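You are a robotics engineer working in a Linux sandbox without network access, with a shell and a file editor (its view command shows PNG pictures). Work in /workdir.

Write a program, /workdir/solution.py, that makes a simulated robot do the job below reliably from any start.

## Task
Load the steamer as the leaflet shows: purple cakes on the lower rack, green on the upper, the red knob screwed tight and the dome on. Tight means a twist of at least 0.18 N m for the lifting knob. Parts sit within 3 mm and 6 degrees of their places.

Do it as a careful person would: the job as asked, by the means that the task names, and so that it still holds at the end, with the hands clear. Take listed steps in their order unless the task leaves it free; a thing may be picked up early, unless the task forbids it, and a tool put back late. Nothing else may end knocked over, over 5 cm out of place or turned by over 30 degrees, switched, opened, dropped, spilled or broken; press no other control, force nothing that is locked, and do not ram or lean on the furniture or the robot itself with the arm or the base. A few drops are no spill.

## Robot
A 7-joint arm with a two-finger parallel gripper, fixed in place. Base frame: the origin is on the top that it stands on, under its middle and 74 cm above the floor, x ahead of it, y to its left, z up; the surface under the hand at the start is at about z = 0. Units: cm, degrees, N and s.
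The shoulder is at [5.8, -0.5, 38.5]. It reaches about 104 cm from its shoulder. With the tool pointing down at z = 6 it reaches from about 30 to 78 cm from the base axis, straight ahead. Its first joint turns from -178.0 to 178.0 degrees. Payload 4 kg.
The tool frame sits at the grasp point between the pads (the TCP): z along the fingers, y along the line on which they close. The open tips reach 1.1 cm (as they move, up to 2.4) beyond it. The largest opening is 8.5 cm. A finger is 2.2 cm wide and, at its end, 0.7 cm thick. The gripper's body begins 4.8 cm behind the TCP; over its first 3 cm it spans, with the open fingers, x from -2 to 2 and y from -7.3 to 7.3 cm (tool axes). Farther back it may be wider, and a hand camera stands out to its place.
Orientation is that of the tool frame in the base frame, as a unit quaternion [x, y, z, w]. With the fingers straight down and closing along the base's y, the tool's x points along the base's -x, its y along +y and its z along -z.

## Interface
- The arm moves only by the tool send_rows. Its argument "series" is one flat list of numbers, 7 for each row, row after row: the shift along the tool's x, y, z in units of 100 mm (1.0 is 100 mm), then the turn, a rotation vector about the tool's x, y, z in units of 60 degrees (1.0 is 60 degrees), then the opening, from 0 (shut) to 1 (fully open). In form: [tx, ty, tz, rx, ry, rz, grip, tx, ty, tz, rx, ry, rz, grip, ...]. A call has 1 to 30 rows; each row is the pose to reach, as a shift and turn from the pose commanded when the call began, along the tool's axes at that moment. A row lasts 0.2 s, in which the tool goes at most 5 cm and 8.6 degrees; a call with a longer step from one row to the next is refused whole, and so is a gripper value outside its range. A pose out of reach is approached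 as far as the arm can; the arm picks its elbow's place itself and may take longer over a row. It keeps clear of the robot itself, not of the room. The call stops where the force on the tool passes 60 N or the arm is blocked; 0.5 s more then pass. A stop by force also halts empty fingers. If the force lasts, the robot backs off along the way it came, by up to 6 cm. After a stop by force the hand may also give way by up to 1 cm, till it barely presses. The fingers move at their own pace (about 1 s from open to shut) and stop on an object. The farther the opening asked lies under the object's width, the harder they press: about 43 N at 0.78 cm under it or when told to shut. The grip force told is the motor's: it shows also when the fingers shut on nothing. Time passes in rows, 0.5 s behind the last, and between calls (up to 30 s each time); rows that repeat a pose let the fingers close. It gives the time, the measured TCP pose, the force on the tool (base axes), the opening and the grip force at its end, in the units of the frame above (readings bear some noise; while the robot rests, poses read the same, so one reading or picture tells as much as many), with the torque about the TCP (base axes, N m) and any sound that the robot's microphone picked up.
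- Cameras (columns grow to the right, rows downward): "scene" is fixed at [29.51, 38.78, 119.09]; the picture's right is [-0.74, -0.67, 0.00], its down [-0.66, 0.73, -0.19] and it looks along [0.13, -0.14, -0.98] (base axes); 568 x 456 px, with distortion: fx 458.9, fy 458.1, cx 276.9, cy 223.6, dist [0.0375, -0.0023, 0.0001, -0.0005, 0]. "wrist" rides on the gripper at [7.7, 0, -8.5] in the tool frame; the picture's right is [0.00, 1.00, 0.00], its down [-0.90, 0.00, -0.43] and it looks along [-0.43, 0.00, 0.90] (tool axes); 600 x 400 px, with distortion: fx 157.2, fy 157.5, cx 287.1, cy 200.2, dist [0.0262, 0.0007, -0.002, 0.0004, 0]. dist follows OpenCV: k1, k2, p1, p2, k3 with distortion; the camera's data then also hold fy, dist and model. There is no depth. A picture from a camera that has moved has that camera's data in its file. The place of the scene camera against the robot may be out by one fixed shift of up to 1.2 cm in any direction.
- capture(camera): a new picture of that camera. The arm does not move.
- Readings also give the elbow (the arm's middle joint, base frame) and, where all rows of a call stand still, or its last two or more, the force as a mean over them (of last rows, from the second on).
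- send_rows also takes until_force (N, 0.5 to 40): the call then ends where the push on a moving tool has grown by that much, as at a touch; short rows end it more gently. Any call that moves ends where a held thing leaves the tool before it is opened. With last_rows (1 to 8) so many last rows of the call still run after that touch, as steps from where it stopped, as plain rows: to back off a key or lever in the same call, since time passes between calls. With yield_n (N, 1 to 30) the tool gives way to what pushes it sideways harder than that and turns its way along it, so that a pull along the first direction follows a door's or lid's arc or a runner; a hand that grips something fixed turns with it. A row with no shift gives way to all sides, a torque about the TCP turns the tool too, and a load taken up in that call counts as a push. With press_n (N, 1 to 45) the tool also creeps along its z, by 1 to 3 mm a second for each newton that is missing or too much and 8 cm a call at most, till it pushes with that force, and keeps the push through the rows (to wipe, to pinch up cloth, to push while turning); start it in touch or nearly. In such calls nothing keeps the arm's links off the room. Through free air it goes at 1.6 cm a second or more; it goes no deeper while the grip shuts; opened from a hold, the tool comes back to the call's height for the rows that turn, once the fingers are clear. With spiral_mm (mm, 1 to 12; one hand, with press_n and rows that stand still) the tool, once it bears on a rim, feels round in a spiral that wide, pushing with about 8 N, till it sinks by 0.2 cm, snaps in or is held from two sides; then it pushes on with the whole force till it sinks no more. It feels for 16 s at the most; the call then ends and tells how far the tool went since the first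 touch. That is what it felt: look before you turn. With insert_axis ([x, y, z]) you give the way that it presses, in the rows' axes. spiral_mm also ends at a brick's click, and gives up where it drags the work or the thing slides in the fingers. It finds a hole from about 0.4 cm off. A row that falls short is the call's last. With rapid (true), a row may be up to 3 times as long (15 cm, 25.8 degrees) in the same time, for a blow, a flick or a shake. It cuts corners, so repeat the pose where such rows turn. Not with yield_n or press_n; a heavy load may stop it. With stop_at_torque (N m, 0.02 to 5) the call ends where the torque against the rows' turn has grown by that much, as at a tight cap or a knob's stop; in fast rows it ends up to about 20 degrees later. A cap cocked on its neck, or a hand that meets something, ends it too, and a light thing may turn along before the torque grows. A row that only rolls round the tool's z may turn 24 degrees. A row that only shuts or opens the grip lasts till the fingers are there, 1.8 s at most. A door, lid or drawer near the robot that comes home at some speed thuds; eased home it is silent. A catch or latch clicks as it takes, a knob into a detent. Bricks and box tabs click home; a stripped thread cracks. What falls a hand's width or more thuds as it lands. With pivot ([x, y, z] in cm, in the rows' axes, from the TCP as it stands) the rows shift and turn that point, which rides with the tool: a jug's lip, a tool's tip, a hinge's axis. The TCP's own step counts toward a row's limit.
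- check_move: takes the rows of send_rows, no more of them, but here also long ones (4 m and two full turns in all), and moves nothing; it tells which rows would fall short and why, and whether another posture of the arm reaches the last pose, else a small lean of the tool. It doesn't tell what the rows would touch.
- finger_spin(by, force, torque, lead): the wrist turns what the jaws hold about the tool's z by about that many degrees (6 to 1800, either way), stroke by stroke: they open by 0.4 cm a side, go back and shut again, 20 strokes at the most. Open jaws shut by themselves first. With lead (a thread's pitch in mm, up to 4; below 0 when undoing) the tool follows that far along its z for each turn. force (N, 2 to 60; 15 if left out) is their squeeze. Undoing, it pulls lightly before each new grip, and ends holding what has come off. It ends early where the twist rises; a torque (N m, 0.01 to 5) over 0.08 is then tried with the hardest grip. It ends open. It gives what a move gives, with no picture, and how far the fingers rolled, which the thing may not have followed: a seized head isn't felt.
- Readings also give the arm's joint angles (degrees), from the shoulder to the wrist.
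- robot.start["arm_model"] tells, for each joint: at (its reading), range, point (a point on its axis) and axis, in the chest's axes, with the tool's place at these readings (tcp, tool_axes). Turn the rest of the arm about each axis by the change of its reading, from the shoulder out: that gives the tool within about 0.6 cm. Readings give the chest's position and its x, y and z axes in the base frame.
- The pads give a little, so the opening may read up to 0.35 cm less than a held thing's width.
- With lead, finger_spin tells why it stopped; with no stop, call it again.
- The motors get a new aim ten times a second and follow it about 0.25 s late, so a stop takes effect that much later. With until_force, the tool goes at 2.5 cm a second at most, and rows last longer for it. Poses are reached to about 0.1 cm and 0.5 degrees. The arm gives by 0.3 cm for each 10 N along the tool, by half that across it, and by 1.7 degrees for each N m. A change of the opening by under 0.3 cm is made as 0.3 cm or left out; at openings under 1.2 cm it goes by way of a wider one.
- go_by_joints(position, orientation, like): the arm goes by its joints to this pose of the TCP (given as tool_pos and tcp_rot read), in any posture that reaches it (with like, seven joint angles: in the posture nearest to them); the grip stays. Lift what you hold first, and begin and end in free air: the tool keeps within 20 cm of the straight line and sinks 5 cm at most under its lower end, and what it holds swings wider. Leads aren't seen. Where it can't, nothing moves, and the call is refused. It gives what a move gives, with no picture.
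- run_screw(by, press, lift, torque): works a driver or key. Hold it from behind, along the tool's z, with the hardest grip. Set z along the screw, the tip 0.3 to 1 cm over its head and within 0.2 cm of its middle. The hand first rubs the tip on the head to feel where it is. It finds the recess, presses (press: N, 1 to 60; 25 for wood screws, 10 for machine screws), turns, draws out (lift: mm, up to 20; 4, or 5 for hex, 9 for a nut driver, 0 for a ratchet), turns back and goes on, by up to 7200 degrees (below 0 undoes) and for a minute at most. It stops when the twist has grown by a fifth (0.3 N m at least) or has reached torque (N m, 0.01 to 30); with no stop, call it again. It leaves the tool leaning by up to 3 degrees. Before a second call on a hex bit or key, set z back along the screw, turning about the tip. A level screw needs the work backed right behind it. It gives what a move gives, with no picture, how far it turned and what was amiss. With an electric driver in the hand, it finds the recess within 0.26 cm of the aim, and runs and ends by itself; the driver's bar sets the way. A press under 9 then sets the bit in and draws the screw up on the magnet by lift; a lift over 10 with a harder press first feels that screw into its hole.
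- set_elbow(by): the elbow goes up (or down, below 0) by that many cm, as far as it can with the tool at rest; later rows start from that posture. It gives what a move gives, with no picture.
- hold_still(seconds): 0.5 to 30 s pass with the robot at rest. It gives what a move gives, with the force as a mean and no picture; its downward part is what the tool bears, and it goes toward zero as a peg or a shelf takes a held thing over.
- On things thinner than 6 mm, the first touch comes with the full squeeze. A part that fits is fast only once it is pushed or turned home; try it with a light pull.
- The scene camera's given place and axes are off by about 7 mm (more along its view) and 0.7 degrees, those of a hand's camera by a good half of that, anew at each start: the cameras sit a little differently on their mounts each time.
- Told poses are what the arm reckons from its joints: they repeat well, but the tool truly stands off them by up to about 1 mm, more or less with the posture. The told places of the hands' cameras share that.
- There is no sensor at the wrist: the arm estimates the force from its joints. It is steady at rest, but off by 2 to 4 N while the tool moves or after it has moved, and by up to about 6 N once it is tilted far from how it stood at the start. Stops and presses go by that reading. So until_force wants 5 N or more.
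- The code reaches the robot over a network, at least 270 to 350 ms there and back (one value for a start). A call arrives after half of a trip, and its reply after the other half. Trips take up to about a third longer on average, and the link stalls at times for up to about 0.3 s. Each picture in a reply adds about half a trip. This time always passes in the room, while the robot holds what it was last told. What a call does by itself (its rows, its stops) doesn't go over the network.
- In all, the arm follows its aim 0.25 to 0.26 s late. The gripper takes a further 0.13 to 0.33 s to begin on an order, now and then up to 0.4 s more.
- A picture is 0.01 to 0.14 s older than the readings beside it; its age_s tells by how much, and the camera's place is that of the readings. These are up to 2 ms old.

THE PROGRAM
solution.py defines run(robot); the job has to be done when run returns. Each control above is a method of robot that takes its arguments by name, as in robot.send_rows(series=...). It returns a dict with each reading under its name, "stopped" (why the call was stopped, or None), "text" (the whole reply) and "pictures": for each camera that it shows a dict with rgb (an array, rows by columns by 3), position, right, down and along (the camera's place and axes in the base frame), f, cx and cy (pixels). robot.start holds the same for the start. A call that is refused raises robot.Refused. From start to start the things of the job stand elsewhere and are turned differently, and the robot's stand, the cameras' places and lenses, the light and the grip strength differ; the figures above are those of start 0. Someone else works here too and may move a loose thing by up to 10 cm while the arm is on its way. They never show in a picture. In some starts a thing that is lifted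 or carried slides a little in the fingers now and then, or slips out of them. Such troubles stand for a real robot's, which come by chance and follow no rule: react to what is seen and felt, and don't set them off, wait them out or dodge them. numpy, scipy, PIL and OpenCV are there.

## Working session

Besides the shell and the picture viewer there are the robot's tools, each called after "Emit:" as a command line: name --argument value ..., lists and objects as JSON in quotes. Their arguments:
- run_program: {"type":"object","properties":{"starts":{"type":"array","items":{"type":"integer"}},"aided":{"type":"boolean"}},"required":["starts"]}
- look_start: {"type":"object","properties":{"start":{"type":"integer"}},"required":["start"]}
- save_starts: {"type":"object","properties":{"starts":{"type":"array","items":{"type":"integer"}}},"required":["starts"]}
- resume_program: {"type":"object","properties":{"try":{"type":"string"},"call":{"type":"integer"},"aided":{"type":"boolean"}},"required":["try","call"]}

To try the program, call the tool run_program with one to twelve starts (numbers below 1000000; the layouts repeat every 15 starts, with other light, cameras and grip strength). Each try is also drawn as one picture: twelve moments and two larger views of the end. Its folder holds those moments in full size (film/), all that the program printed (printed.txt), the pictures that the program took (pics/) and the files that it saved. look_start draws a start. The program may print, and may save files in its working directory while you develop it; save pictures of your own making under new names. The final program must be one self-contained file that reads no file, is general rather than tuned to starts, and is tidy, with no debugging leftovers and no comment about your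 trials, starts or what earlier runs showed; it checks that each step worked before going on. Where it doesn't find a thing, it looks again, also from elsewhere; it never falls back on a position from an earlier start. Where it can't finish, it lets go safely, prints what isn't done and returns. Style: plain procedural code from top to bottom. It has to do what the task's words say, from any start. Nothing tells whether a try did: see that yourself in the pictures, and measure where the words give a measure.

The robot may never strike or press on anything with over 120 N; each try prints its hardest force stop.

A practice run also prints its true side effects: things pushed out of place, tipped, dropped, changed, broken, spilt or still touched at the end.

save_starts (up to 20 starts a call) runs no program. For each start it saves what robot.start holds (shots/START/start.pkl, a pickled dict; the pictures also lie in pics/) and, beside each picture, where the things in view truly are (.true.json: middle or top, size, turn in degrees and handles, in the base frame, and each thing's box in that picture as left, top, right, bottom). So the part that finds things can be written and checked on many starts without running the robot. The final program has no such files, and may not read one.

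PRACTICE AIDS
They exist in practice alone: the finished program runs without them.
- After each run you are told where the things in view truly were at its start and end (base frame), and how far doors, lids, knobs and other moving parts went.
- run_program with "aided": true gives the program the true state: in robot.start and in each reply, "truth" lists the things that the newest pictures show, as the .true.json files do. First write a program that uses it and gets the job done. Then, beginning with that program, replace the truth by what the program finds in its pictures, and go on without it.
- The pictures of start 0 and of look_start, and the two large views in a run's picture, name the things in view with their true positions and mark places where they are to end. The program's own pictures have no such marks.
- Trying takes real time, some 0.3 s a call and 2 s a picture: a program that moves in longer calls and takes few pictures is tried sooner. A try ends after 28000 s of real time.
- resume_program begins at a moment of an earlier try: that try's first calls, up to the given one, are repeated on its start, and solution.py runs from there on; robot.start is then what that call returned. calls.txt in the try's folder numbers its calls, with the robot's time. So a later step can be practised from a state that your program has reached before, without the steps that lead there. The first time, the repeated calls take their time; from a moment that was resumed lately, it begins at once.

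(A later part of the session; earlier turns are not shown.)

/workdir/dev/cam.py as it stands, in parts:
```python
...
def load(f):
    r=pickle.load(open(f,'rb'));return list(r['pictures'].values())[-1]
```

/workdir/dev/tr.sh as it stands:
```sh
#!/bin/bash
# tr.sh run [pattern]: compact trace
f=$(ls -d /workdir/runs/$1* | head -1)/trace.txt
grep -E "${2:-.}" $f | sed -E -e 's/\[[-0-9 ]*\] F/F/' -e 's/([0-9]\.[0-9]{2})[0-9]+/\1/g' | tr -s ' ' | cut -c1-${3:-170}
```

```bash
cd /workdir && cat > dev/ctx.sh <<'F'
#!/bin/bash
# ctx.sh run k before after [width]: trace round the k-th trouble
f=$(ls -d /workdir/runs/$1* | head -1)/trace.txt
n=$(grep -n "TROUBLE" $f | sed -n "$2p" | cut -d: -f1)
sed -n "$((n-$3)),$((n+$4))p" $f | sed -E -e 's/\[[-0-9 ]*\] F/F/' -e 's/([0-9]\.[0-9]{2})[0-9]+/\1/g' -e 's/persist>//g' -e 's/travel>follow>sweep/go/' -e 's/the force on the tool changed.*/touch/' | tr -s ' ' | cut -c1-${5:-200}
F
chmod +x dev/ctx.sh; sed -i 's/tail -30//' dev/sum.py; python3 dev/sum.py 023 2>&1 | head -36 | cut -c1-420; cat dev/sum.py | head -50
```

```text
== 023_start21 ['38']
 dark [0.77] knob [] [] dome [] []
 inspect max off 0.51 minq 0.81 yaw 0.0; measure n 8 minq 0.90; grip max 0.56 minq 0.73 spirals 32 pan 2 calib 1 setdown 6 true_rack 0
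   TROUBLE the spacer slipped out of the fingers
   TROUBLE the rack does not go on the rod
   TROUBLE the rack does not go on the rod
   TROUBLE the rack does not go on the rod
   TROUBLE the rack does not go on the rod
   TROUBLE the rack does not go on the rod
   TROUBLE the rack does not go on the rod
   tube0 z6.3 d0.1
== 023_start26 ['35']
 dark [0.91 0.91] knob [13.14] [[-0.01, -0.08, -0.07, 0.96]] dome [3.3] [[0.17, -0.01, 0.09, 0.18, 0.57]]
 seated n 10 max xy 0.17 yaw 3.4 minq 0.62; inspect max off 0.22 minq 0.61 yaw 2.2; measure n 19 minq 0.75; grip max 0.22 minq 0.71 spirals 1 pan 1 calib 1 setdown 3 true_rack 1
  F 13 448 persist>persist>screw_knob>start_thread 5  t860 [ 48.66  -3.45  16
   dome0 z11.0 d0.2 | gree1 z10.7 d0.1 y0 | gree3 z10.7 d0.1 y1 | gree5 z10.7 d0.1 y0 | gree7 z10.7 d0.1 y0 | gree9 z10.7 d0.1 y2 | knob0 z13.6 d0.1 | purp0 z5.3 d0.2 y0 | purp2 z5.3 d0.0 y3 | purp4 z5.3 d0.1 y1 | purp6 z5.3 d0.2 y3 | purp8 z5.3 d0.2 y2 | tube0 z3.1 d0.1 | tube0 z8.5 d0.1 | rack0 z5.8 d0.2 y1 | rack0 z11.2 d0.2 y0
== 023_start27 ['34']
 dark [0.99 0.79] knob [13.2] [[-0.06, -0.04, -0.03, 0.95]] dome [3.33] [[0.16, -0.06, 0.03, 0.21, 0.61]]
 seated n 10 max xy 0.15 yaw 2.2 minq 0.69; inspect max off 0.10 minq 0.53 yaw 1.0; measure n 20 minq 0.76; grip max 0.18 minq 0.68 spirals 0 pan 1 calib 1 setdown 4 true_rack 0
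  F 10 455 persist>persist>screw_knob>start_thread 5  t850 [ 48.82  -3.6   16
   dome0 z11.0 d0.2 | gree1 z10.7 d0.0 y-2 | gree3 z10.7 d0.0 y-1 | gree5 z10.7 d0.0 y0 | gree7 z10.7 d0.0 y0 | gree9 z10.7 d0.1 y0 | knob0 z13.6 d0.0 | purp0 z5.3 d0.1 y1 | purp2 z5.3 d0.1 y-3 | purp4 z5.3 d0.0 y0 | purp6 z5.3 d0.1 y-1 | purp8 z5.3 d0.1 y0 | tube0 z3.1 d0.1 | tube0 z8.5 d0.1 | rack0 z5.8 d0.1 y-1 | rack0 z11.2 d0.1 y-1
== 023_start28 ['50']
 dark [1.   0.84] knob [13.13] [[1.33, -0.8, -0.06, 0.96], [0.01, -0.05, -0.07, 0.96]] dome [3.35] [[0.21, 0.01, 0.01, 0.15, 0.51]]
 seated n 10 max xy 0.14 yaw 1.9 minq 0.67; inspect max off 0.18 minq 0.09 yaw 4.8; measure n 22 minq 0.75; grip max 0.48 minq 0.71 spirals 0 pan 8 calib 1 setdown 4 true_rack 0
  F 12 435 persist>persist>screw_knob>start_thread 5  t804 [ 52.21   0.1   16
   TROUBLE the pan cannot be measured
   TROUBLE the pan cannot be measured
   TROUBLE the knob is not screwed tight
   dome0 z11.0 d0.1 | gree1 z10.7 d0.2 y1 | gree2 z10.7 d2.0 y12 | gree3 z10.7 d0.2 y3 | gree4 z10.7 d1.0 y12 | gree5 z10.7 d0.2 y2 | gree7 z10.7 d0.1 y-1 | gree9 z10.7 d0.0 y1 | knob0 z13.6 d0.1 | purp0 z5.3 d0.1 y-0 | purp2 z5.3 d0.2 y1 | purp3 z5.3 d1.1 y13 | purp4 z5.3 d0.2 y2 | purp5 z5.3 d1.7 y14 | purp6 z5.3 d0.1 y-1 | purp8 z5.3 d0.0 y-1 | tube0 z3.1 d0.1 | tube0 z8.5 d0.1 | rack0 z5.8 d0.1 y-1 | rack0 z11.2 
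== 023_start29 ['34']
 dark [0.78 0.57] knob [13.16] [[-0.04, 0.06, -0.08, 0.95]] dome [3.28] [[0.17, 0.05, -0.02, 0.15, 0.62]]
 seated n 10 max xy 0.21 yaw 3.2 minq 0.80; inspect max off 0.31 minq 0.57 yaw 2.5; measure n 21 minq 0.75; grip max 0.37 minq 0.62 spirals 3 pan 2 calib 1 setdown 5 true_rack 2
  F 8 495 persist>persist>screw_knob>start_thread 5  t884 [ 52.16   0.09  16
   TROUBLE the cake does not go into its hole
   dome0 z11.0 d0.2 | gree1 z10.7 d0.1 y1 | gree3 z10.7 d0.1 y-1 | gree5 z10.7 d0.1 y-1 | gree7 z10.7 d0.1 y-1 | gree9 z10.7 d0.1 y-2 | knob0 z13.6 d0.0 | purp0 z5.3 d0.1 y-2 | purp2 z5.3 d0.1 y4 | purp4 z5.3 d0.0 y2 | purp6 z5.3 d0.2 y-2 | purp8 z5.3 d0.1 y-1 | tube0 z3.1 d0.1 | tube0 z8.6 d0.0 | rack0 z5.8 d0.1 y0 | rack0 z11.2 d0.1 y0
== 023_start30 ['37']
import sys,glob,re,pickle,numpy as np
def wrap(a,p): return (a+p/2)%p-p/2
for d in sorted(glob.glob(f'/workdir/runs/{sys.argv[1]}*')):
    T=open(d+'/trace.txt').read();print('==',d.split('/')[-1],re.findall(r'^cpu (\d+)',T,re.M))
    num=lambda l:[float(x) for x in re.findall(r'-?\d+\.\d*(?:e-?\d+)?',l)]
    L=T.split('\n');g=lambda p:[num(l) for l in L if l.startswith(p)]
    print(' dark',np.round(sum(g('spacer dark'),[]),2),'knob',[np.round(x[2],2).item() for x in g('knob at')],[np.round(x,2).tolist() for x in g('knob seated')],'dome',[np.round(x[2],2).item() for x in g('dome at')],[np.round(x,2).tolist() for x in g('dome seated')])
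    S=np.array(g('seated'))
    if len(S): print(' seated n',len(S),'max xy %.2f yaw %.1f minq %.2f'%(np.hypot(S[:,0],S[:,1]).max(),abs(S[:,3]).max(),S[:,4].min()),end=';')
    I=np.array(g('inspect'))
    if len(I): print(' inspect max off %.2f minq %.2f'%(np.hypot(I[:,3],I[:,4]).max(),I[:,-1].min()),'yaw %.1f'%abs(wrap(I[:,-2],36)).max(),end=';')
    M=np.array(g('measure'));print(' measure n',len(M),'minq %.2f'%M[:,-1].min() if len(M) else '',end=';')
    G=np.array(g('grip'));print(' grip max %.2f minq %.2f'%(np.linalg.norm(G[:,3:6],axis=1).max(),G[:,-1].min()) if len(G) else '','spirals',T.count('spiral_mm'),'pan',len(g('pan ')),'calib',len(g('calibrate')),'setdown',len(re.findall('set_down>let_go',T)),'true_rack',len(re.findall('true_rack>grip>set_f',T)))
    F=[(np.linalg.norm(num(m.group(1))),l) for l in L for m in [re.search(r' F \[(.*?)\]',l)] if m]
    for f,l in sorted(F,reverse=True)[:2]:
        if f>8: print('  F %.0f'%f,l[:70])
    for l in L:
        if 'TROUBLE' in l or 'REFUSED' in l: print('  ',l[:150])
    P=pickle.load(open(d+'/log.pkl','rb'))['pics'];th=lambda t:[] if t is None else (t['things'] if isinstance(t,dict) else t)
    A=[t for p in P.values() for t in th(p['truth'])];pan=[t for t in A if 'pan' in t['name']]
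    if not A: continue
    pl=g('pan ')[-1];c=np.array(pan[-1]['centre'][:2] if pan else pl[:2]);py=pan[-1]['yaw'] if pan else pl[3];last={}
    for t in A:
        x=np.array(t['centre'][:2])-c;z=t['centre'][2]
        if np.hypot(*x)<7 and z<14 and not ('purple' in t['name'] and z>8) and 'pan' not in t['name']:
            a=(np.degrees(np.arctan2(x[1],x[0]))-py-90);k=round(a/36)%10 if 'cake' in t['name'] else 0
            if 'cake' in t['name']: x=x-5.6*np.array([np.cos(np.radians(py+90+36*k)),np.sin(np.radians(py+90+36*k))])
            last[t['name'][:6],k,z>8]='%s%d z%.1f d%.1f%s%s'%(t['name'].split()[-1 if 'cake' not in t['name'] else 0][:4],k,z,np.hypot(*x),' y%.0f'%wrap(t['yaw']-py,180 if 'cake' in t['name'] else 36) if 'cake' in t['name'] or 'rack' in t['name'] else '',' t%d'%t['tilt'] if t['tilt'] else '')
    print('  ',' | '.join(last[k] for k in sorted(last)))
```

```bash
cd /workdir && for s in 28 37; do echo == $s; dev/tr.sh 023_start$s 'start_thread|finger_spin|^pull|^knob|^pan |^inspect|TROUBLE|grip knob|TRUTH held lift' 330 | sed -e 's/persist>//g' -e 's/screw_knob>//' -e 's/the force on the tool changed.*/touch/' -e "s/{'by'.*1.25}//" | awk '/grip knob/{f=1} f' | cut -c1-210 | head -32; done; dev/tr.sh 023 '^pull' ; for d in runs/023*; do grep -h ^pull $d/trace.txt; done | cut -c1-80
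```

```text
== 28
grip knob [-0.05 0. 3.14] [-0.05 0.02 0.05] 0.38 0.0 0.83
432 start_thread>lower_to>shift 19 {'until_force': 6} t798 [ 52.42 0.05 16.28 -19.93 0.87] F [1.5, 0.8, 1.2] 3.16 19.6 ['stopped in row 14: touch
433 start_thread>lower_to>shift 10 {'until_force': 6} t800 [ 52.42 0.04 16.27 -19.92 0.83] F [3.2, 0.2, 2.0] 3.16 19.6 ['stopped in row 5: touch
knob at [52.4 0.02 13.13]
434 start_thread 8 {'press_n': 5} t802 [ 52.38 0. 16.25 -60.1 0.5 ] F [2.7, -2.6, 4.9] 3.16 19.8 
435 start_thread 5 t804 [ 52.21 0.1 16.3 -60.16 0.21] F [1.0, -0.4, -12.4] 3.16 19.5 
pull 0.05 [1.0, -0.4, -12.4]
436 start_thread 1 t805 [ 52.22 0.1 16.29 -60.1 0.16] F [-4.9, 0.3, -4.7] 3.16 19.5 
437 <genexpr>>spin_knob finger_spin  t867 [ 54.2 -0.46 16.33 -59.24 1.29] F [1.6, 1.0, -0.1] 4.6 0.1 ['fingers rolled: 720.0', 'strokes: 6']
438 <genexpr>>spin_knob finger_spin  t930 [ 54.15 -0.35 16.22 -59.23 1.38] F [0.8, 0.4, -1.2] 4.6 0.1 ['fingers rolled: 720.0', 'strokes: 6']
439 <genexpr>>spin_knob finger_spin  t993 [ 54.2 -0.41 16.02 -59.59 1.55] F [0.8, 0.0, -0.5] 4.72 0.0 ['fingers rolled: 720.0', 'strokes: 6']
440 <genexpr>>spin_knob finger_spin  t1009 [ 54.21 -0.4 15.97 222.31 0.65] F [1.1, 0.3, -0.3] 4.72 0.1 ['fingers rolled: 69.0', 'strokes: 3', 'stopped: the twist at the wrist rose to the torque asked for']
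441 spin_knob finger_spin  t1022 [ 54.25 -0.37 15.97 221.33 0.6 ] F [0.7, 1.4, -1.8] 4.72 0.1 ['fingers rolled: 0.0', 'strokes: 2', 'stopped: the twist at the wrist rose to the torque asked for']
inspect rack [52.34 -0.15 10.1 ] [-0.02 -0.17 0. ] 1.47e-06 -35.60 0.09
pan 4 [53.18 -0.1 0. ] -153.26 0.23
pan 4 [53.39 -0.28 0. ] -147.71 0.23
pan 4 [53.6 -0.33 0. ] -151.44 0.34
TROUBLE the pan cannot be measured
517 <genexpr>>spin_knob finger_spin  t1198 [ 51.84 0.87 16.14 -30.49 -0.53] F [-0.5, 1.2, -0.7] 0.0 31.2 ['fingers rolled: 11.0', 'strokes: 1', 'stopped: the grip shut on nothing']
inspect rack [52.51 -0.08 10.1 ] [ 0.15 -0.1 0. ] 1.70e-06 31.19 0.09
pan 4 [53.24 -0.2 0. ] -152.16 0.23
pan 4 [53.66 -0.43 0. ] -150.43 0.40
pan 4 [53.68 -0.43 0. ] -150.17 0.42
TROUBLE the pan cannot be measured
592 <genexpr>>spin_knob finger_spin  t1377 [ 52.12 1.48 16.18 -52.72 -0.51] F [0.9, -0.1, -1.4] 0.0 31.5 ['fingers rolled: 25.0', 'strokes: 2', 'stopped: the grip shut on nothing']
inspect rack [52.51 0.04 10.1 ] [0.15 0.02 0. ] 1.47e-06 34.31 0.11
pan 4 [53.68 -0.74 0. ] -146.83 0.82
inspect rack [53.7 -0.84 10.1 ] [ 0.02 -0.09 0. ] 1.47e-06 35.30 0.64
knob seated [ 1.33 -0.8 -0.06] 0.95
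TROUBLE the knob is not screwed tight
644 <genexpr>>spin_knob finger_spin  t1487 [ 53.79 -0.75 15.55 -26.82 0.08] F [1.0, 1.1, -0.1] 4.6 0.2 ['fingers rolled: 1.0', 'strokes: 2', 'stopped: the twist at the wrist rose to the torque asked for']
645 spin_knob finger_spin  t1500 [ 53.74 -0.73 15.53 -28.24 0.22] F [0.8, 1.0, -0.2] 4.6 0.0 ['fingers rolled: 1.0', 'strokes: 2', 'stopped: the twist at the wrist rose to the torque asked for']
== 37
grip knob [-0.05 -0. 3.08] [-0.09 -0.05 0.07] 0.02 0.0 0.82
469 start_thread>lower_to>shift 20 {'until_force': 6} t872 [ 48.95 -3.63 16.23 -24.96 0.47] F [-2.9, -1.9, 0.4] 3.17 17.7 ['stopped in row 12: touch
470 start_thread>lower_to>shift 10 {'until_force': 6} t874 [ 48.95 -3.63 16.23 -24.96 0.47] F [-2.1, -1.5, -0.1] 3.17 18.0 ['stopped in row 5: touch
knob at [48.92 -3.58 13.17]
471 start_thread 8 {'press_n': 5} t876 [ 48.9 -3.7 16.22 -65.09 0.25] F [-2.5, -1.8, 4.0] 3.17 17.8 
472 start_thread 5 t878 [ 48.78 -3.57 16.27 -65. 0.28] F [-2.7, -2.5, -12.1] 3.17 17.7 
pull 0.05 [-2.7, -2.5, -12.1]
473 start_thread 1 t879 [ 48.89 -3.55 16.23 -65. 0.25] F [-5.8, -1.4, -3.7] 3.17 18.5 
474 <genexpr>>spin_knob finger_spin  t942 [ 49.81 -3.18 16.2 -64.11 0.76] F [-1.1, -1.0, 0.2] 4.73 0.2 ['fingers rolled: 720.0', 'strokes: 6']
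475 <genexpr>>spin_knob finger_spin  t1004 [ 49.79 -3.15 16.03 -64.83 1.26] F [-0.9, -1.3, -0.1] 4.73 0.0 ['fingers rolled: 720.0', 'strokes: 6']
476 <genexpr>>spin_knob finger_spin  t1074 [ 49.74 -3.11 15.86 -52.3 1.7 ] F [0.0, -0.9, 0.0] 4.73 0.1 ['fingers rolled: 693.0', 'strokes: 7', 'stopped: the twist at the wrist rose to the torque asked for']
477 spin_knob finger_spin  t1087 [ 49.72 -3.09 15.86 -54.4 1.68] F [0.0, -1.0, -0.3] 4.73 0.1 ['fingers rolled: 2.0', 'strokes: 2', 'stopped: the twist at the wrist rose to the torque asked for']
inspect rack [49.15 -3.43 10.1 ] [0.28 0.16 0. ] 8.53e-07 30.51 0.15
pan 4 [49.81 -3.17 0. ] -141.98 0.75
inspect rack [49.85 -3.16 10.1 ] [0.04 0.02 0. ] 1.90e-06 35.63 0.73
knob seated [ 0.95 0.48 -0.01] 0.95
pull 0.0 [0.1, 1.2, -13.0]
pull 0.010000000000001563 [3.2, -3.8, -8.9]
pull 0.05000000000000071 [1.0, -0.4, -12.4]
pull 0.0 [3.3, -0.8, -7.3]
pull 0.0400000000000027 [1.9, 0.8, -10.8]
pull 0.0 [0.6, -3.2, -5.1]
pull 0.0 [1.7, -2.7, -10.1]
pull 0.00999999999999801 [3.4, -1.6, -5.5]
pull 0.029999999999997584 [-0.6, -0.2, -14.0]
pull 0.00999999999999801 [3.9, -0.8, -6.5]
pull 0.05000000000000071 [-2.7, -2.5, -12.1]
```

```bash
cd /workdir && ls runs/023_start21/pics | sed -n '20,34p' | tr '\n' ' '; cat dev/off.py | head -40; python3 - <<'F'
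import pickle
P=pickle.load(open('runs/023_start21/log.pkl','rb'))['pics']
for n in (79,84):
    t=P[n]['truth']; T=t['things'] if isinstance(t,dict) else t
    print(n,[(x['name'],x['centre'],x['tilt']) for x in T if 'spacer' in x['name'] or 'pan' in x['name']])
F
for d in runs/021* runs/023*; do grep -B2 -h "spiral_mm" $d/trace.txt | grep -v "^--" | sed -E -e 's/\[[-0-9 ]*\] F/F/' -e 's/persist>//g' -e 's/the force on the tool changed.*/touch/' | tr -s ' ' | cut -c1-230 | sed "s|^|$(basename $d) |" | grep -v 023_start21 | awk 'NR%3!=1'; done | head -70
```

```text
024_wrist.png 027_wrist.json 027_wrist.png 029_wrist.json 029_wrist.png 032_wrist.json 032_wrist.png 038_wrist.json 038_wrist.png 041_wrist.json 041_wrist.png 045_wrist.json 045_wrist.png 049_wrist.json 049_wrist.png import sys,pickle,glob,json,os;sys.path.insert(0,'/workdir/dev')
os.system('cat /workdir/dev/src/*.py > /workdir/dev/main.py')
import main
from main import *
main.dbg=print
np.set_printoptions(precision=2,suppress=True,linewidth=200)
def things(t): return [] if t is None else (t['things'] if isinstance(t,dict) else t)
class Run:
    def __init__(s,d):
        s.d=d=glob.glob(f'/workdir/runs/{d}*')[0];L=pickle.load(open(d+'/log.pkl','rb'));s.start=L['start'];s.pics=L['pics']
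        files=sorted(f for f in glob.glob(d+'/pics/*.png') if not os.path.basename(f).startswith('000'))
        assert len(files)==len(s.pics),(len(files),len(s.pics))
        s.file=dict(zip(s.pics,files));s.truth={}
        for t in things(s.start.get('truth'))+[t for p in s.pics.values() if 'survey' in p['who'] for t in things(p['truth'])]: s.truth[(t['name'],*t['centre'])]=t
        s.truth=list(s.truth.values())
    def begin(s):
        W.reading,W.opening,W.held=s.start,WIDEST,None;W.mount,W.things,W.stack,W.clutter,W.leaflets=np.zeros(6),[],[],np.zeros((0,4)),[]
        scene,wrist=s.start['pictures']['scene'],s.start['pictures']['wrist'];W.tint=table_tint(wrist['rgb'][:220])
        W.views=[make_view(scene,table_tint(scene['rgb'])),hand_view(wrist)];W.views[0].rgb=scene['rgb'];W.views[1].rgb=wrist['rgb']
    def view(s,n,own=True):
        p=s.pics[n];W.reading=p['reading']
        if own: W.mount=p['mount'];W.tint=p['tint']
        rgb=cv2.imread(s.file[n])[:,:,::-1].copy();v=hand_view(dict(p['pic'],rgb=rgb));v.rgb=rgb;v.truth=things(p['truth']);v.n=n;return v
    def views(s,who,own=True): return [s.view(n,own) for n,p in s.pics.items() if who in p['who']]
def sheet(ims,cols,f='/workdir/dev/a.png'):
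    H=max(i.shape[0] for i in ims);Wd=max(i.shape[1] for i in ims);M=np.zeros((-(-len(ims)//cols)*H,cols*Wd,3),np.uint8)
    for k,im in enumerate(ims): M[k//cols*H:k//cols*H+im.shape[0],k%cols*Wd:k%cols*Wd+im.shape[1]]=im if im.ndim==3 else im[...,None]
    cv2.imwrite(f,M)
79 [('spacer tube', [32.0, -37.0, 16.8], 0), ('spacer tube', [33.0, -17.1, 1.6], 0)]
84 [('spacer tube', [32.0, -37.0, 3.2], 0), ('spacer tube', [33.0, -17.1, 1.6], 0)]
021_start16 306 load_rack>slide_on_rod>lower_to>shift 7 {'until_force': 6} t560 [ 42. -37.01 15.76 -58.15 0.06] F [-0.3, -0.2, 1.5] 2.19 20.2 ['stopped in row 4: touch
021_start16 307 load_rack>slide_on_rod>feel_for_hole 2 {'press_n': 6, 'spiral_mm': 2} t565 [ 41.97 -37.02 13.48 -58.15 0.41] F [-1.3, -0.5, 0.7] 2.19 20.7 ['the tool went since the first touch: [-0.02, 0.01, -2.3]', 'stopped in row 2: it sank
021_start17 286 load_spacer>slide_on_rod>lower_to>shift 6 {'until_force': 6} t518 [48.87 3.48 16.63 4.93 0.13] F [-0.3, -1.2, 0.6] 2.03 22.1 ['stopped in row 3: touch
021_start17 287 load_spacer>slide_on_rod>feel_for_hole 2 {'press_n': 6, 'spiral_mm': 2} t540 [48.84 3.54 11.24 4.93 0.1 ] F [0.3, -2.4, 6.2] 2.03 21.4 ['the tool went since the first touch: [-0.01, 0.04, 0.0]']
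021_start17 308 load_rack>slide_on_rod>lower_to>shift 7 {'until_force': 6} t576 [ 48.69 3.57 15.87 -13.67 0.01] F [-0.6, 0.0, -1.2] 2.2 34.9 ['stopped in row 4: touch
021_start17 309 load_rack>slide_on_rod>feel_for_hole 2 {'press_n': 6, 'spiral_mm': 2} t580 [ 48.78 3.56 13.57 -13.67 0.01] F [0.0, -0.8, -1.0] 2.2 34.4 ['the tool went since the first touch: [0.12, -0.01, -2.3]', 'stopped in row 2: it sank an
021_start19 108 load_rack>slide_on_rod>lower_to>shift 7 {'until_force': 6} t218 [ 41.79 -10.67 15.79 2.75 0.46] F [0.4, 0.0, 1.7] 2.42 39.0 ['stopped in row 3: touch
021_start19 109 load_rack>slide_on_rod>feel_for_hole 2 {'press_n': 6, 'spiral_mm': 2} t229 [ 41.77 -10.59 8.59 2.4 0.68] F [0.5, 0.3, 1.8] 2.42 38.9 ['the tool went since the first touch: [-0.04, 0.05, -7.21]', 'stopped in row 2: it sank and 
021_start19 298 load_spacer>slide_on_rod>lower_to>shift 7 {'until_force': 6} t573 [ 41.67 -10.57 16.54 -16.55 -0.15] F [0.1, -0.3, 2.1] 2.18 38.8 ['stopped in row 3: touch
021_start19 299 load_spacer>slide_on_rod>feel_for_hole 2 {'press_n': 6, 'spiral_mm': 2} t583 [ 41.53 -10.47 11.15 -16.57 0.36] F [0.3, -0.3, 1.8] 2.18 38.3 ['the tool went since the first touch: [-0.15, 0.07, -5.39]', 'stopped in row 2: it sa
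021_start19 320 load_rack>slide_on_rod>lower_to>shift 7 {'until_force': 6} t620 [ 41.73 -10.61 15.83 -13.78 -0.3 ] F [-0.5, 0.5, 2.2] 2.18 38.4 ['stopped in row 3: touch
021_start19 321 load_rack>slide_on_rod>feel_for_hole 2 {'press_n': 6, 'spiral_mm': 2} t628 [ 41.59 -10.53 13.52 -13.89 0.04] F [1.1, 0.0, 1.1] 2.18 38.6 ['the tool went since the first touch: [-0.12, 0.13, -2.3]', 'stopped in row 2: it sank a
021_start20 105 load_rack>slide_on_rod>lower_to>shift 7 {'until_force': 6} t203 [55.8 3.36 15.7 10.1 0.25] F [0.4, -0.5, 1.1] 2.38 34.7 ['stopped in row 3: touch
021_start20 106 load_rack>slide_on_rod>feel_for_hole 2 {'press_n': 6, 'spiral_mm': 2} t212 [55.85 3.48 8.6 10.21 0.55] F [-1.8, -0.8, -0.1] 2.38 34.8 ['the tool went since the first touch: [0.05, 0.05, -7.11]', 'stopped in row 2: it sank and 
021_start21 102 load_rack>slide_on_rod>lower_to>shift 7 {'until_force': 6} t206 [ 31.97 -37.14 15.76 -41.73 -0.43] F [0.0, 0.2, 1.0] 2.39 27.5 ['stopped in row 4: touch
021_start21 103 load_rack>slide_on_rod>feel_for_hole 2 {'press_n': 6, 'spiral_mm': 2} t216 [ 32.03 -37.08 8.59 -41.58 -0.21] F [1.6, 0.4, 1.0] 2.39 27.5 ['the tool went since the first touch: [0.07, 0.04, -7.19]', 'stopped in row 2: it sank a
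021_start21 274 load_rack>slide_on_rod>lower_to>shift 7 {'until_force': 6} t519 [ 31.92 -37.07 15.84 -58.41 0.21] F [-0.2, 2.0, 1.4] 2.24 22.0 ['stopped in row 4: touch
021_start21 275 load_rack>slide_on_rod>feel_for_hole 2 {'press_n': 6, 'spiral_mm': 2} t539 [ 32.02 -37.07 13.51 -59.33 -0.06] F [-2.2, 2.9, 4.4] 2.21 21.2 ['the tool went since the first touch: [0.04, -0.01, -0.01]']
021_start21 413 screw_knob>lower_to>shift 10 {'until_force': 6} t780 [ 31.95 -37.16 17.05 244.84 0.25] F [-1.5, 0.1, 0.5] 3.12 15.6 ['stopped in row 4: touch
021_start21 414 screw_knob>feel_for_hole 2 {'press_n': 6, 'spiral_mm': 3} t797 [ 31.9 -37.52 16.97 242.52 0.34] F [-1.5, 2.4, 5.7] 3.12 15.9 ['the tool went since the first touch: [-0.03, -0.34, -0.09]']
021_start22 145 load_rack>slide_on_rod>lower_to>shift 7 {'until_force': 6} t284 [48.74 -3.54 15.85 5.5 -0.23] F [-0.2, 0.5, 0.9] 2.4 36.9 ['stopped in row 3: touch
021_start22 146 load_rack>slide_on_rod>feel_for_hole 2 {'press_n': 6, 'spiral_mm': 2} t293 [48.8 -3.45 8.57 5.5 -0.01] F [-0.1, 2.1, 0.6] 2.4 37.1 ['the tool went since the first touch: [0.05, 0.1, -7.26]', 'stopped in row 2: it sank and bear
021_start23 88 load_spacer>slide_on_rod>lower_to>shift 7 {'until_force': 6} t181 [ 37.06 -18.12 16.55 -30.49 -0.08] F [-0.2, -0.7, 1.5] 2.16 24.9 ['stopped in row 3: touch
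021_start23 89 load_spacer>slide_on_rod>feel_for_hole 2 {'press_n': 6, 'spiral_mm': 2} t191 [ 37.01 -18.05 8.59 -30.6 0.64] F [-0.6, 1.2, 3.2] 2.16 25.2 ['the tool went since the first touch: [-0.04, 0.06, -7.96]']
021_start23 251 load_spacer>slide_on_rod>lower_to>shift 6 {'until_force': 6} t496 [ 37.07 -18.01 16.57 -30.02 -0.52] F [0.8, 0.2, 1.7] 2.12 24.2 ['stopped in row 3: touch
021_start23 252 load_spacer>slide_on_rod>feel_for_hole 2 {'press_n': 6, 'spiral_mm': 2} t518 [ 37.04 -17.94 11.15 -30.85 -0.27] F [-4.1, -3.3, 8.9] 2.05 21.8 ['the tool went since the first touch: [0.01, 0.08, -0.04]']
021_start23 287 load_rack>slide_on_rod>lower_to>shift 7 {'until_force': 6} t582 [ 37.02 -18.08 15.85 -22.96 -0.09] F [1.1, 0.9, 2.9] 2.3 42.3 ['stopped in row 3: touch
021_start23 288 load_rack>slide_on_rod>feel_for_hole 2 {'press_n': 6, 'spiral_mm': 2} t586 [ 37.08 -18.11 13.55 -22.96 0.31] F [0.6, 1.6, 3.4] 2.3 42.0 ['the tool went since the first touch: [0.07, -0.01, -2.3]', 'stopped in row 2: it sank an
021_start25 123 load_rack>slide_on_rod>lower_to>shift 7 {'until_force': 6} t250 [ 42.15 -37.04 16.48 -75.87 -0.02] F [-2.2, -0.4, 1.5] 2.2 36.9 ['stopped in row 4: touch
021_start25 124 load_rack>slide_on_rod>feel_for_hole 2 {'press_n': 6, 'spiral_mm': 2} t260 [ 42.1 -37.02 8.77 -76.03 0.22] F [-0.5, 0.3, 3.1] 2.2 37.8 ['the tool went since the first touch: [-0.02, 0.01, -7.7]', 'stopped in row 2: it sank and
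023_start26 274 load_spacer>slide_on_rod>lower_to>shift 7 {'until_force': 6} t512 [48.81 -3.56 15.98 -4.47 0.44] F [-0.4, 1.4, 0.3] 2.18 19.7 ['stopped in row 3: touch
023_start26 275 load_spacer>slide_on_rod>feel_for_hole 2 {'press_n': 6, 'spiral_mm': 2} t533 [48.78 -3.4 10.57 -5.62 0.46] F [0.2, -0.9, 5.6] 2.18 18.7 ['the tool went since the first touch: [-0.01, 0.09, -0.02]']
023_start29 302 load_spacer>slide_on_rod>lower_to>shift 11 {'until_force': 6} t533 [52.32 0.06 17.02 0.23 0.11] F [0.3, 0.5, 1.5] 2.21 23.5 ['stopped in row 3: touch
023_start29 303 load_spacer>slide_on_rod>feel_for_hole 2 {'press_n': 6, 'spiral_mm': 4} t538 [52.07 0.31 15.99 0.23 -0.34] F [0.2, 0.7, 2.8] 2.21 23.6 ['the tool went since the first touch: [-0.25, 0.22, -1.0]', 'stopped in row 2: it sank and
023_start29 305 load_spacer>slide_on_rod>lower_to>shift 6 {'until_force': 6} t541 [52.08 0.28 16. 0.23 -0.11] F [0.8, 1.4, 1.5] 2.21 23.9 ['stopped in row 3: touch
023_start29 306 load_spacer>slide_on_rod>feel_for_hole 2 {'press_n': 6, 'spiral_mm': 2} t550 [51.99 0.15 10.59 0.34 0.23] F [0.6, 0.3, 2.8] 2.21 23.3 ['the tool went since the first touch: [-0.07, -0.11, -5.39]', 'stopped in row 2: it sank an
023_start29 327 load_rack>slide_on_rod>lower_to>shift 11 {'until_force': 6} t587 [ 52.33 0.07 16.43 -22.48 0.34] F [-0.7, 0.7, 1.0] 2.21 24.7 ['stopped in row 3: touch
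023_start29 328 load_rack>slide_on_rod>feel_for_hole 2 {'press_n': 6, 'spiral_mm': 4} t594 [ 52.08 0.22 13.18 -22.49 1.68] F [-0.9, 1.0, 0.8] 2.21 24.6 ['the tool went since the first touch: [-0.31, 0.13, -3.26]', 'stopped in row 2: it sank a
023_start30 101 load_rack>slide_on_rod>lower_to>shift 7 {'until_force': 6} t200 [52.34 7.06 15.55 22.01 0.11] F [-0.2, 0.7, 2.0] 2.2 32.9 ['stopped in row 4: touch
023_start30 102 load_rack>slide_on_rod>feel_for_hole 2 {'press_n': 6, 'spiral_mm': 2} t210 [52.3 7.16 8.61 22.01 0.56] F [-0.7, 0.7, 0.1] 2.2 32.8 ['the tool went since the first touch: [-0.04, 0.1, -6.93]', 'stopped in row 2: it sank and bea
023_start30 285 load_spacer>slide_on_rod>lower_to>shift 6 {'until_force': 6} t543 [52.26 7.12 16.01 8.49 0.12] F [1.0, 0.4, 1.0] 2.2 21.4 ['stopped in row 3: touch
023_start30 286 load_spacer>slide_on_rod>feel_for_hole 2 {'press_n': 6, 'spiral_mm': 2} t564 [52.26 7.18 10.63 7.68 0.45] F [-0.7, -1.8, 5.8] 2.2 22.1 ['the tool went since the first touch: [-0.01, 0.05, -0.01]']
023_start30 307 load_rack>slide_on_rod>lower_to>shift 7 {'until_force': 6} t601 [ 52.2 7.12 15.44 -12.52 -0.13] F [-0.1, -0.4, 2.0] 2.2 28.9 ['stopped in row 3: touch
023_start30 308 load_rack>slide_on_rod>feel_for_hole 2 {'press_n': 6, 'spiral_mm': 2} t606 [ 52.35 7.18 13.15 -12.63 -0.32] F [-0.9, 0.6, 2.3] 2.2 28.3 ['the tool went since the first touch: [0.12, 0.08, -2.29]', 'stopped in row 2: it sank an
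023_start33 109 load_rack>slide_on_rod>lower_to>shift 6 {'until_force': 6} t214 [56.01 17.7 15.46 33.24 -0.22] F [-2.2, -0.7, 0.0] 2.35 41.8 ['stopped in row 3: touch
023_start33 110 load_rack>slide_on_rod>feel_for_hole 2 {'press_n': 6, 'spiral_mm': 2} t224 [55.93 17.72 8.58 33.24 0.73] F [-2.1, -1.4, 1.7] 2.31 41.6 ['the tool went since the first touch: [-0.06, 0.01, -6.89]', 'stopped in row 2: it sank an
023_start34 88 load_spacer>slide_on_rod>lower_to>shift 6 {'until_force': 6} t172 [ 41.71 -10.55 16.01 -16.44 -0.16] F [-0.3, -0.3, 1.4] 2.11 18.6 ['stopped in row 2: touch
023_start34 89 load_spacer>slide_on_rod>feel_for_hole 2 {'press_n': 6, 'spiral_mm': 2} t181 [ 41.65 -10.56 8.59 -16.44 -0.05] F [0.0, -0.8, 6.9] 2.11 18.8 ['the tool went since the first touch: [-0.09, -0.06, -7.44]']
023_start35 98 load_rack>slide_on_rod>lower_to>shift 5 {'until_force': 6} t191 [55.88 3.45 15.18 9.98 -0.46] F [0.9, -0.8, -0.2] 2.36 33.3 ['stopped in row 4: touch
023_start35 99 load_rack>slide_on_rod>feel_for_hole 2 {'press_n': 6, 'spiral_mm': 2} t202 [55.55 3.5 8.62 9.98 -0.01] F [-2.6, 0.2, 1.2] 2.24 28.9 ['the tool went since the first touch: [-0.29, 0.04, 0.0]', 'stopped in row 2: it sank and bear
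023_start37 276 load_spacer>slide_on_rod>lower_to>shift 7 {'until_force': 6} t511 [48.93 -3.62 15.98 -4.81 0.22] F [1.0, -0.8, -0.2] 2.09 15.7 ['stopped in row 4: touch
023_start37 277 load_spacer>slide_on_rod>feel_for_hole 2 {'press_n': 6, 'spiral_mm': 2} t532 [48.96 -3.59 10.59 -5.84 0.11] F [-4.6, -0.4, 5.2] 2.04 16.1 ['the tool went since the first touch: [0.04, 0.02, -0.01]']
023_start37 298 load_rack>slide_on_rod>lower_to>shift 6 {'until_force': 6} t571 [48.79 -3.49 15.47 4.47 -0. ] F [-0.8, -0.5, 0.1] 2.4 18.1 ['stopped in row 3: touch
023_start37 299 load_rack>slide_on_rod>feel_for_hole 2 {'press_n': 6, 'spiral_mm': 2} t577 [48.81 -3.62 13.16 4.47 0.6 ] F [-0.2, -1.5, 0.8] 2.4 18.2 ['the tool went since the first touch: [0.02, -0.12, -2.31]', 'stopped in row 2: it sank and
```

```bash
cd /workdir && echo == 29; dev/ctx.sh 023_start29 1 17 12 190; echo == 30; dev/ctx.sh 023_start30 1 7 2 190; echo == 32; dev/ctx.sh 023_start32 1 8 3 190;  dev/ctx.sh 023_start32 2 4 3 330; dev/ctx.sh 023_start32 3 4 5 330
```

```text
== 29
136 load_cake>take>pick>grip>set_fingers 1 t253 [ 40.44 -16.49 3.5 -25.65 0.42] F [-0.4, 0.9, 1.3] 4.67 19.2 
137 load_cake>take>pick>shift 6 t255 [ 40.47 -16.58 8.46 -25.65 0.45] F [-0.3, 0.4, -0.4] 4.67 19.1 
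138 load_cake>inspect>go 6 t257 [ 40.45 -16.54 18.65 -25.65 0.16] F [-0.3, 1.4, -1.1] 4.67 19.7 
139 load_cake>inspect>go 12 t260 [ 46.75 4.97 18.73 -41.69 0. ] F [0.3, 0.8, -0.3] 4.67 18.7 
140 load_cake>inspect>look capture
 TRUTH held purple cake cup [-0.06 0.01 1.53] tilt 0 yaw -93
inspect rack [52.41 -0. 4.7 ] [0.05 0.03 0. ] 1.47e-06 0.34 0.71
141 load_cake>go 6 t263 [ 49.9 -5.03 18.72 -42.09 0.3 ] F [-0.3, 1.5, 0.2] 4.67 19.7 
142 load_cake>seat_cake>shift 3 t264 [ 49.88 -5.08 11.43 -42.2 0.64] F [-0.8, 1.1, 1.7] 4.67 19.3 
143 load_cake>seat_cake>trust_grip>check_grip>look capture
 TRUTH held purple cake cup [-0.13 0. 1.53] tilt 0 yaw -94
grip purple cake [-0.01 0. 3.5 ] [-0.22 0.07 0.07] 0.52 -1.13 0.86
144 load_cake>seat_cake>shift 1 t266 [ 50.04 -5.2 9.04 -41.36 1.22] F [2.3, -1.4, 1.7] 4.67 19.0 
145 load_cake>seat_cake>lower_to>shift 7 {'until_force': 6} t267 [ 50. -5.23 8.47 -41.12 0.99] F [1.2, -1.2, -1.9] 4.67 19.0 ['stopped in row 4: touch
146 load_cake>seat_cake>lower_to>shift 5 {'until_force': 6} t269 [ 50.01 -5.17 8.3 -41.48 1.02] F [2.1, 0.1, -0.6] 4.67 19.2 ['stopped in row 3: touch
147 load_cake>seat_cake>lower_to>shift 4 {'until_force': 6} t270 [ 50.02 -5.14 7.96 -41.84 1.09] F [2.7, -1.1, -2.1] 4.67 19.1 ['stopped in row 3: touch
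148 load_cake>seat_cake>lower_to>shift 3 {'until_force': 6} t272 [ 50.07 -5.15 7.87 -41.32 1.18] F [2.5, -0.8, -0.1] 4.67 19.3 ['stopped in row 3: touch
TROUBLE the cake does not go into its hole
149 clear_hand>shift 11 {'until_force': 12} t276 [ 49.88 -4.87 18.01 -40.75 1.57] F [-0.6, 0.8, -1.7] 4.67 19.3 
150 clear_hand>set_down>go 11 t280 [ 70. 2.12 17.91 -37.92 0.98] F [-0.5, 0.2, -0.1] 4.67 19.3 
151 clear_hand>set_down>go 6 t282 [ 70.06 2. 8.43 -38.43 1.09] F [-0.2, 1.2, 0.0] 4.67 19.6 
152 clear_hand>set_down>check_grip>look capture
 TRUTH held purple cake cup [-0.08 0.04 1.63] tilt 1 yaw -94
grip purple cake [-0.05 0.05 3.36] [-0.1 0.04 0.19] 0.65 -0.07 0.82
153 clear_hand>set_down>shift 4 {'until_force': 10} t284 [ 69.97 2.08 4.65 -38.07 1.96] F [-0.7, 0.7, 0.7] 4.67 19.4 
154 clear_hand>set_down>lower_to>shift 9 {'until_force': 6} t287 [ 70.03 2.03 3.53 -38.07 1.85] F [-1.4, 0.4, 3.4] 4.67 19.4 
155 clear_hand>set_down>let_go>set_fingers 1 t289 [ 70.02 2.02 3.32 -38.07 1.85] F [0.4, 1.2, 1.0] 6.05 0.0 
156 clear_hand>set_down>shift 6 t291 [ 70.05 2.07 8.32 -38.07 1.85] F [-1.3, 0.7, -1.8] 6.05 0.0 
157 load_cake>take>pick>set_fingers 1 t292 [ 70. 2.09 8.27 -38.07 1.85] F [-1.4, 0.7, -1.8] 6.05 0.1 
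158 load_cake>take>pick>go 8 t294 [70.04 1.89 8.51 1.83 0.35] F [0.0, 1.0, -0.2] 6.05 0.1 
== 30
239 load_spacer>take>pick>set_fingers 1 t456 [51.57 -0.37 17.6 84.32 -0.33] F [0.1, 1.3, 0.4] 3.99 0.0 
240 load_spacer>take>pick>go 9 t459 [49.48 10.27 17.61 35.53 -0.11] F [-0.9, -1.6, -0.4] 3.99 0.2 
241 load_spacer>take>pick>go 9 t461 [ 44.77 20.02 17.64 -12.74 -0.03] F [-0.4, -0.7, 0.4] 3.99 0.0 
242 load_spacer>take>pick>go set_elbow {'by': 2.6} t464 [ 44.8 20. 17.6 -12.63 -0.01] F [-0.2, 0.0, 1.8] 3.99 0.1 
243 load_spacer>take>pick>go 4 t465 [ 44.85 19.99 8.56 -12.63 -0.13] F [-1.1, -0.3, 1.4] 3.99 0.0 
244 load_spacer>take>pick>look capture
measure spacer [58.77 15.9 0. ] [59.5 15.68 0. ] 0.5
TROUBLE there is no room to grip the spacer
245 clear_hand>look capture
246 clear_hand>set_fingers 1 t469 [ 44.86 19.95 8.62 -12.74 0.14] F [-0.7, 0.9, 1.0] 5.02 0.0 
== 32
111 load_cake>take>pick>go 4 t219 [33.79 18.18 8.44 33.35 -0.13] F [0.3, 0.4, -0.9] 6.01 0.1 
112 load_cake>take>pick>look capture
measure purple cake [33.95 18.33 0. ] [33.76 18.18 0. ] 0.93
113 load_cake>take>pick>go 3 t221 [33.83 18.19 8.47 43.07 0.13] F [0.8, -0.2, -0.7] 6.01 0.1 
114 load_cake>take>pick>grip>shift 1 t222 [33.69 18.24 6.4 43.07 0.02] F [0.9, 0.1, -0.3] 6.01 0.1 
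115 load_cake>take>pick>grip>shift 6 {'until_force': 10} t224 [33.8 18.16 3.47 43.43 -0.21] F [1.4, 0.1, 1.0] 6.01 0.0 
116 load_cake>take>pick>grip>set_fingers 1 t226 [33.79 18.15 3.48 43.43 -0.21] F [1.3, 0.1, 1.1] 4.2 0.2 
117 load_cake>take>pick>grip>set_fingers 1 t227 [33.8 18.15 3.48 43.43 -0.21] F [1.4, 0.0, 1.1] 6.01 0.0 
TROUBLE the fingers did not get hold of the purple cake
118 clear_hand>look capture
119 clear_hand>set_fingers 1 t229 [33.79 18.16 3.48 43.43 -0.21] F [1.5, 0.1, 1.0] 7.0 0.1 
120 clear_hand>shift 15 {'until_force': 12} t236 [33.77 18.06 18.01 43.43 -0.32] F [0.8, 0.2, -1.2] 7.0 0.0 
241 load_cake>take>set_down>go 13 t453 [ 32.92 -29.37 30.54 -55.41 40.09] F [0.8, -0.2, 1.0] 4.68 16.0 
242 load_cake>take>set_down>go 13 t461 [ 27.06 -35.85 30.61 -8.67 40.1 ] F [1.5, 0.2, 0.9] 4.68 15.9 
243 load_cake>take>set_down>go set_elbow {'by': 2.86} t462 [ 27.1 -35.85 30.63 -8.71 40.11] F [0.3, -0.4, 0.4] 4.68 15.9 
244 load_cake>take>set_down>go 11 t464 [ 27.92 -36.16 18.4 -6.32 40.35] F [5.0, 1.6, 5.1] 4.68 15.7 ['the upper arm leant on something, up to 101 N', 'hardest press of base, trunk or arm so far: 95 N', 'stops so far: 1', 'stopped in row 8: the arm was blocked (upper arm on something outside); the commanded pose is now the measur
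TROUBLE a move was cut short
245 clear_hand>shift 3 {'until_force': 12} t467 [ 27.2 -36.25 19.91 -7.36 39.47] F [0.4, 0.9, 0.4] 4.68 15.8 ['the upper arm leant on something, up to 92 N', 'hardest press of base, trunk or arm so far: 95 N', 'stops so far: 1']
TROUBLE a move was cut short
246 clear_hand>shift 3 {'until_force': 12} t468 [ 27.18 -36.24 21.91 -7.39 39.33] F [0.5, 0.8, 2.1] 4.68 16.5 ['hardest press of base, trunk or arm so far: 95 N', 'stops so far: 1']
243 load_cake>take>set_down>go set_elbow {'by': 2.86} t462 [ 27.1 -35.85 30.63 -8.71 40.11] F [0.3, -0.4, 0.4] 4.68 15.9 
244 load_cake>take>set_down>go 11 t464 [ 27.92 -36.16 18.4 -6.32 40.35] F [5.0, 1.6, 5.1] 4.68 15.7 ['the upper arm leant on something, up to 101 N', 'hardest press of base, trunk or arm so far: 95 N', 'stops so far: 1', 'stopped in row 8: the arm was blocked (upper arm on something outside); the commanded pose is now the measur
TROUBLE a move was cut short
245 clear_hand>shift 3 {'until_force': 12} t467 [ 27.2 -36.25 19.91 -7.36 39.47] F [0.4, 0.9, 0.4] 4.68 15.8 ['the upper arm leant on something, up to 92 N', 'hardest press of base, trunk or arm so far: 95 N', 'stops so far: 1']
TROUBLE a move was cut short
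246 clear_hand>shift 3 {'until_force': 12} t468 [ 27.18 -36.24 21.91 -7.39 39.33] F [0.5, 0.8, 2.1] 4.68 16.5 ['hardest press of base, trunk or arm so far: 95 N', 'stops so far: 1']
247 clear_hand>set_down>go 2 t470 [ 27.03 -35.89 21.87 -8.74 40.09] F [0.7, -0.5, 0.5] 4.68 16.0 ['hardest press of base, trunk or arm so far: 95 N', 'stops so far: 1']
248 clear_hand>set_down>go set_elbow {'by': 2.97} t472 [ 27.06 -35.89 21.88 -8.63 40.1 ] F [-0.8, 0.7, 0.5] 4.68 16.8 ['hardest press of base, trunk or arm so far: 95 N', 'stops so far: 1']
249 clear_hand>set_down>go 7 t474 [ 27.08 -35.9 8.02 -8.53 40.13] F [0.7, 0.6, 1.8] 4.68 16.0 ['hardest press of base, trunk or arm so far: 95 N', 'stops so far: 1']
250 clear_hand>set_down>check_grip>look capture
```

```bash
cd /workdir && grep -E "^(23[5-9]|24[0-9]) " runs/023_start32/trace.txt | sed -e 's/persist>//g' -e 's/travel>follow>sweep/go/' | tr -s ' ' | cut -c1-150; grep -l "leant" runs/*/trace.txt; grep -h "hardest press\|stops so far" runs/02[13]*/trace.txt | grep -o "hardest press[^']*" | sort | uniq -c; ls runs/023_start32/film
```

```text
235 load_cake>take>pick>grip>shift 1 t438 [ 25.98 -14.32 6.13 257.44 40.1 ] [ 43 70 41 142 57 -5 -176] F [1.4, -0.2, 0.9] 6.03 0.0 
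236 load_cake>take>pick>grip>shift 7 {'until_force': 10} t440 [ 25.93 -14.26 3.07 257.33 40.06] [ 42 75 37 140 37 -7 -161] F [1.4, -0.3, 0.9] 6.03 0.1
237 load_cake>take>pick>grip>set_fingers 1 t442 [ 25.93 -14.25 3.1 257.36 40.13] [ 42 75 37 140 37 -7 -161] F [1.2, -0.3, 1.2] 4.68 15.8 
238 load_cake>take>pick>shift 6 t444 [ 25.86 -14.3 8.09 257.36 40.13] [ 41 65 40 143 39 -1 -157] F [0.8, -0.3, 0.3] 4.68 16.2 
239 load_cake>take>set_down>go 11 t448 [ 25.9 -14.29 30.65 257.36 40.13] [ 34 9 25 136 40 59 -139] F [1.8, -0.1, -0.8] 4.68 15.7 
240 load_cake>take>set_down>go 7 t450 [ 36.78 -22.29 30.54 257.24 40.11] [ 17 22 28 119 40 52 -121] F [0.7, 0.3, 0.1] 4.68 16.1 
241 load_cake>take>set_down>go 13 t453 [ 32.92 -29.37 30.54 -55.41 40.09] [ -7 4 36 143 131 9 -142] F [0.8, -0.2, 1.0] 4.68 16.0 
242 load_cake>take>set_down>go 13 t461 [ 27.06 -35.85 30.61 -8.67 40.1 ] [-127 27 -52 122 147 -32 -81] F [1.5, 0.2, 0.9] 4.68 15.9 
243 load_cake>take>set_down>go set_elbow {'by': 2.86} t462 [ 27.1 -35.85 30.63 -8.71 40.11] [-117 22 -37 122 135 -37 -70] F [0.3, -0.4, 0.4] 4.68 15.9
244 load_cake>take>set_down>go 11 t464 [ 27.92 -36.16 18.4 -6.32 40.35] [-119 47 -46 128 126 -9 -45] F [5.0, 1.6, 5.1] 4.68 15.7 ['the upper arm leant
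245 clear_hand>shift 3 {'until_force': 12} t467 [ 27.2 -36.25 19.91 -7.36 39.47] [-114 41 -38 126 126 -18 -51] F [0.4, 0.9, 0.4] 4.68 15.8 ['the upper
246 clear_hand>shift 3 {'until_force': 12} t468 [ 27.18 -36.24 21.91 -7.39 39.33] [-113 36 -36 125 128 -23 -54] F [0.5, 0.8, 2.1] 4.68 16.5 ['hardest 
247 clear_hand>set_down>go 2 t470 [ 27.03 -35.89 21.87 -8.74 40.09] [-116 37 -38 127 125 -21 -52] F [0.7, -0.5, 0.5] 4.68 16.0 ['hardest press of base
248 clear_hand>set_down>go set_elbow {'by': 2.97} t472 [ 27.06 -35.89 21.88 -8.63 40.1 ] [-93 31 -7 128 107 -38 -35] F [-0.8, 0.7, 0.5] 4.68 16.8 ['ha
249 clear_hand>set_down>go 7 t474 [ 27.08 -35.9 8.02 -8.53 40.13] [-93 55 -7 128 75 -35 6] F [0.7, 0.6, 1.8] 4.68 16.0 ['hardest press of base, trunk 
runs/023_start32/trace.txt
    269 hardest press of base, trunk or arm so far: 95 N
00_0s.png
01_35s.png
02_91s.png
03_134s.png
04_189s.png
05_299s.png
06_417s.png
07_642s.png
08_753s.png
09_884s.png
10_1114s.png
11_1279s.png
```

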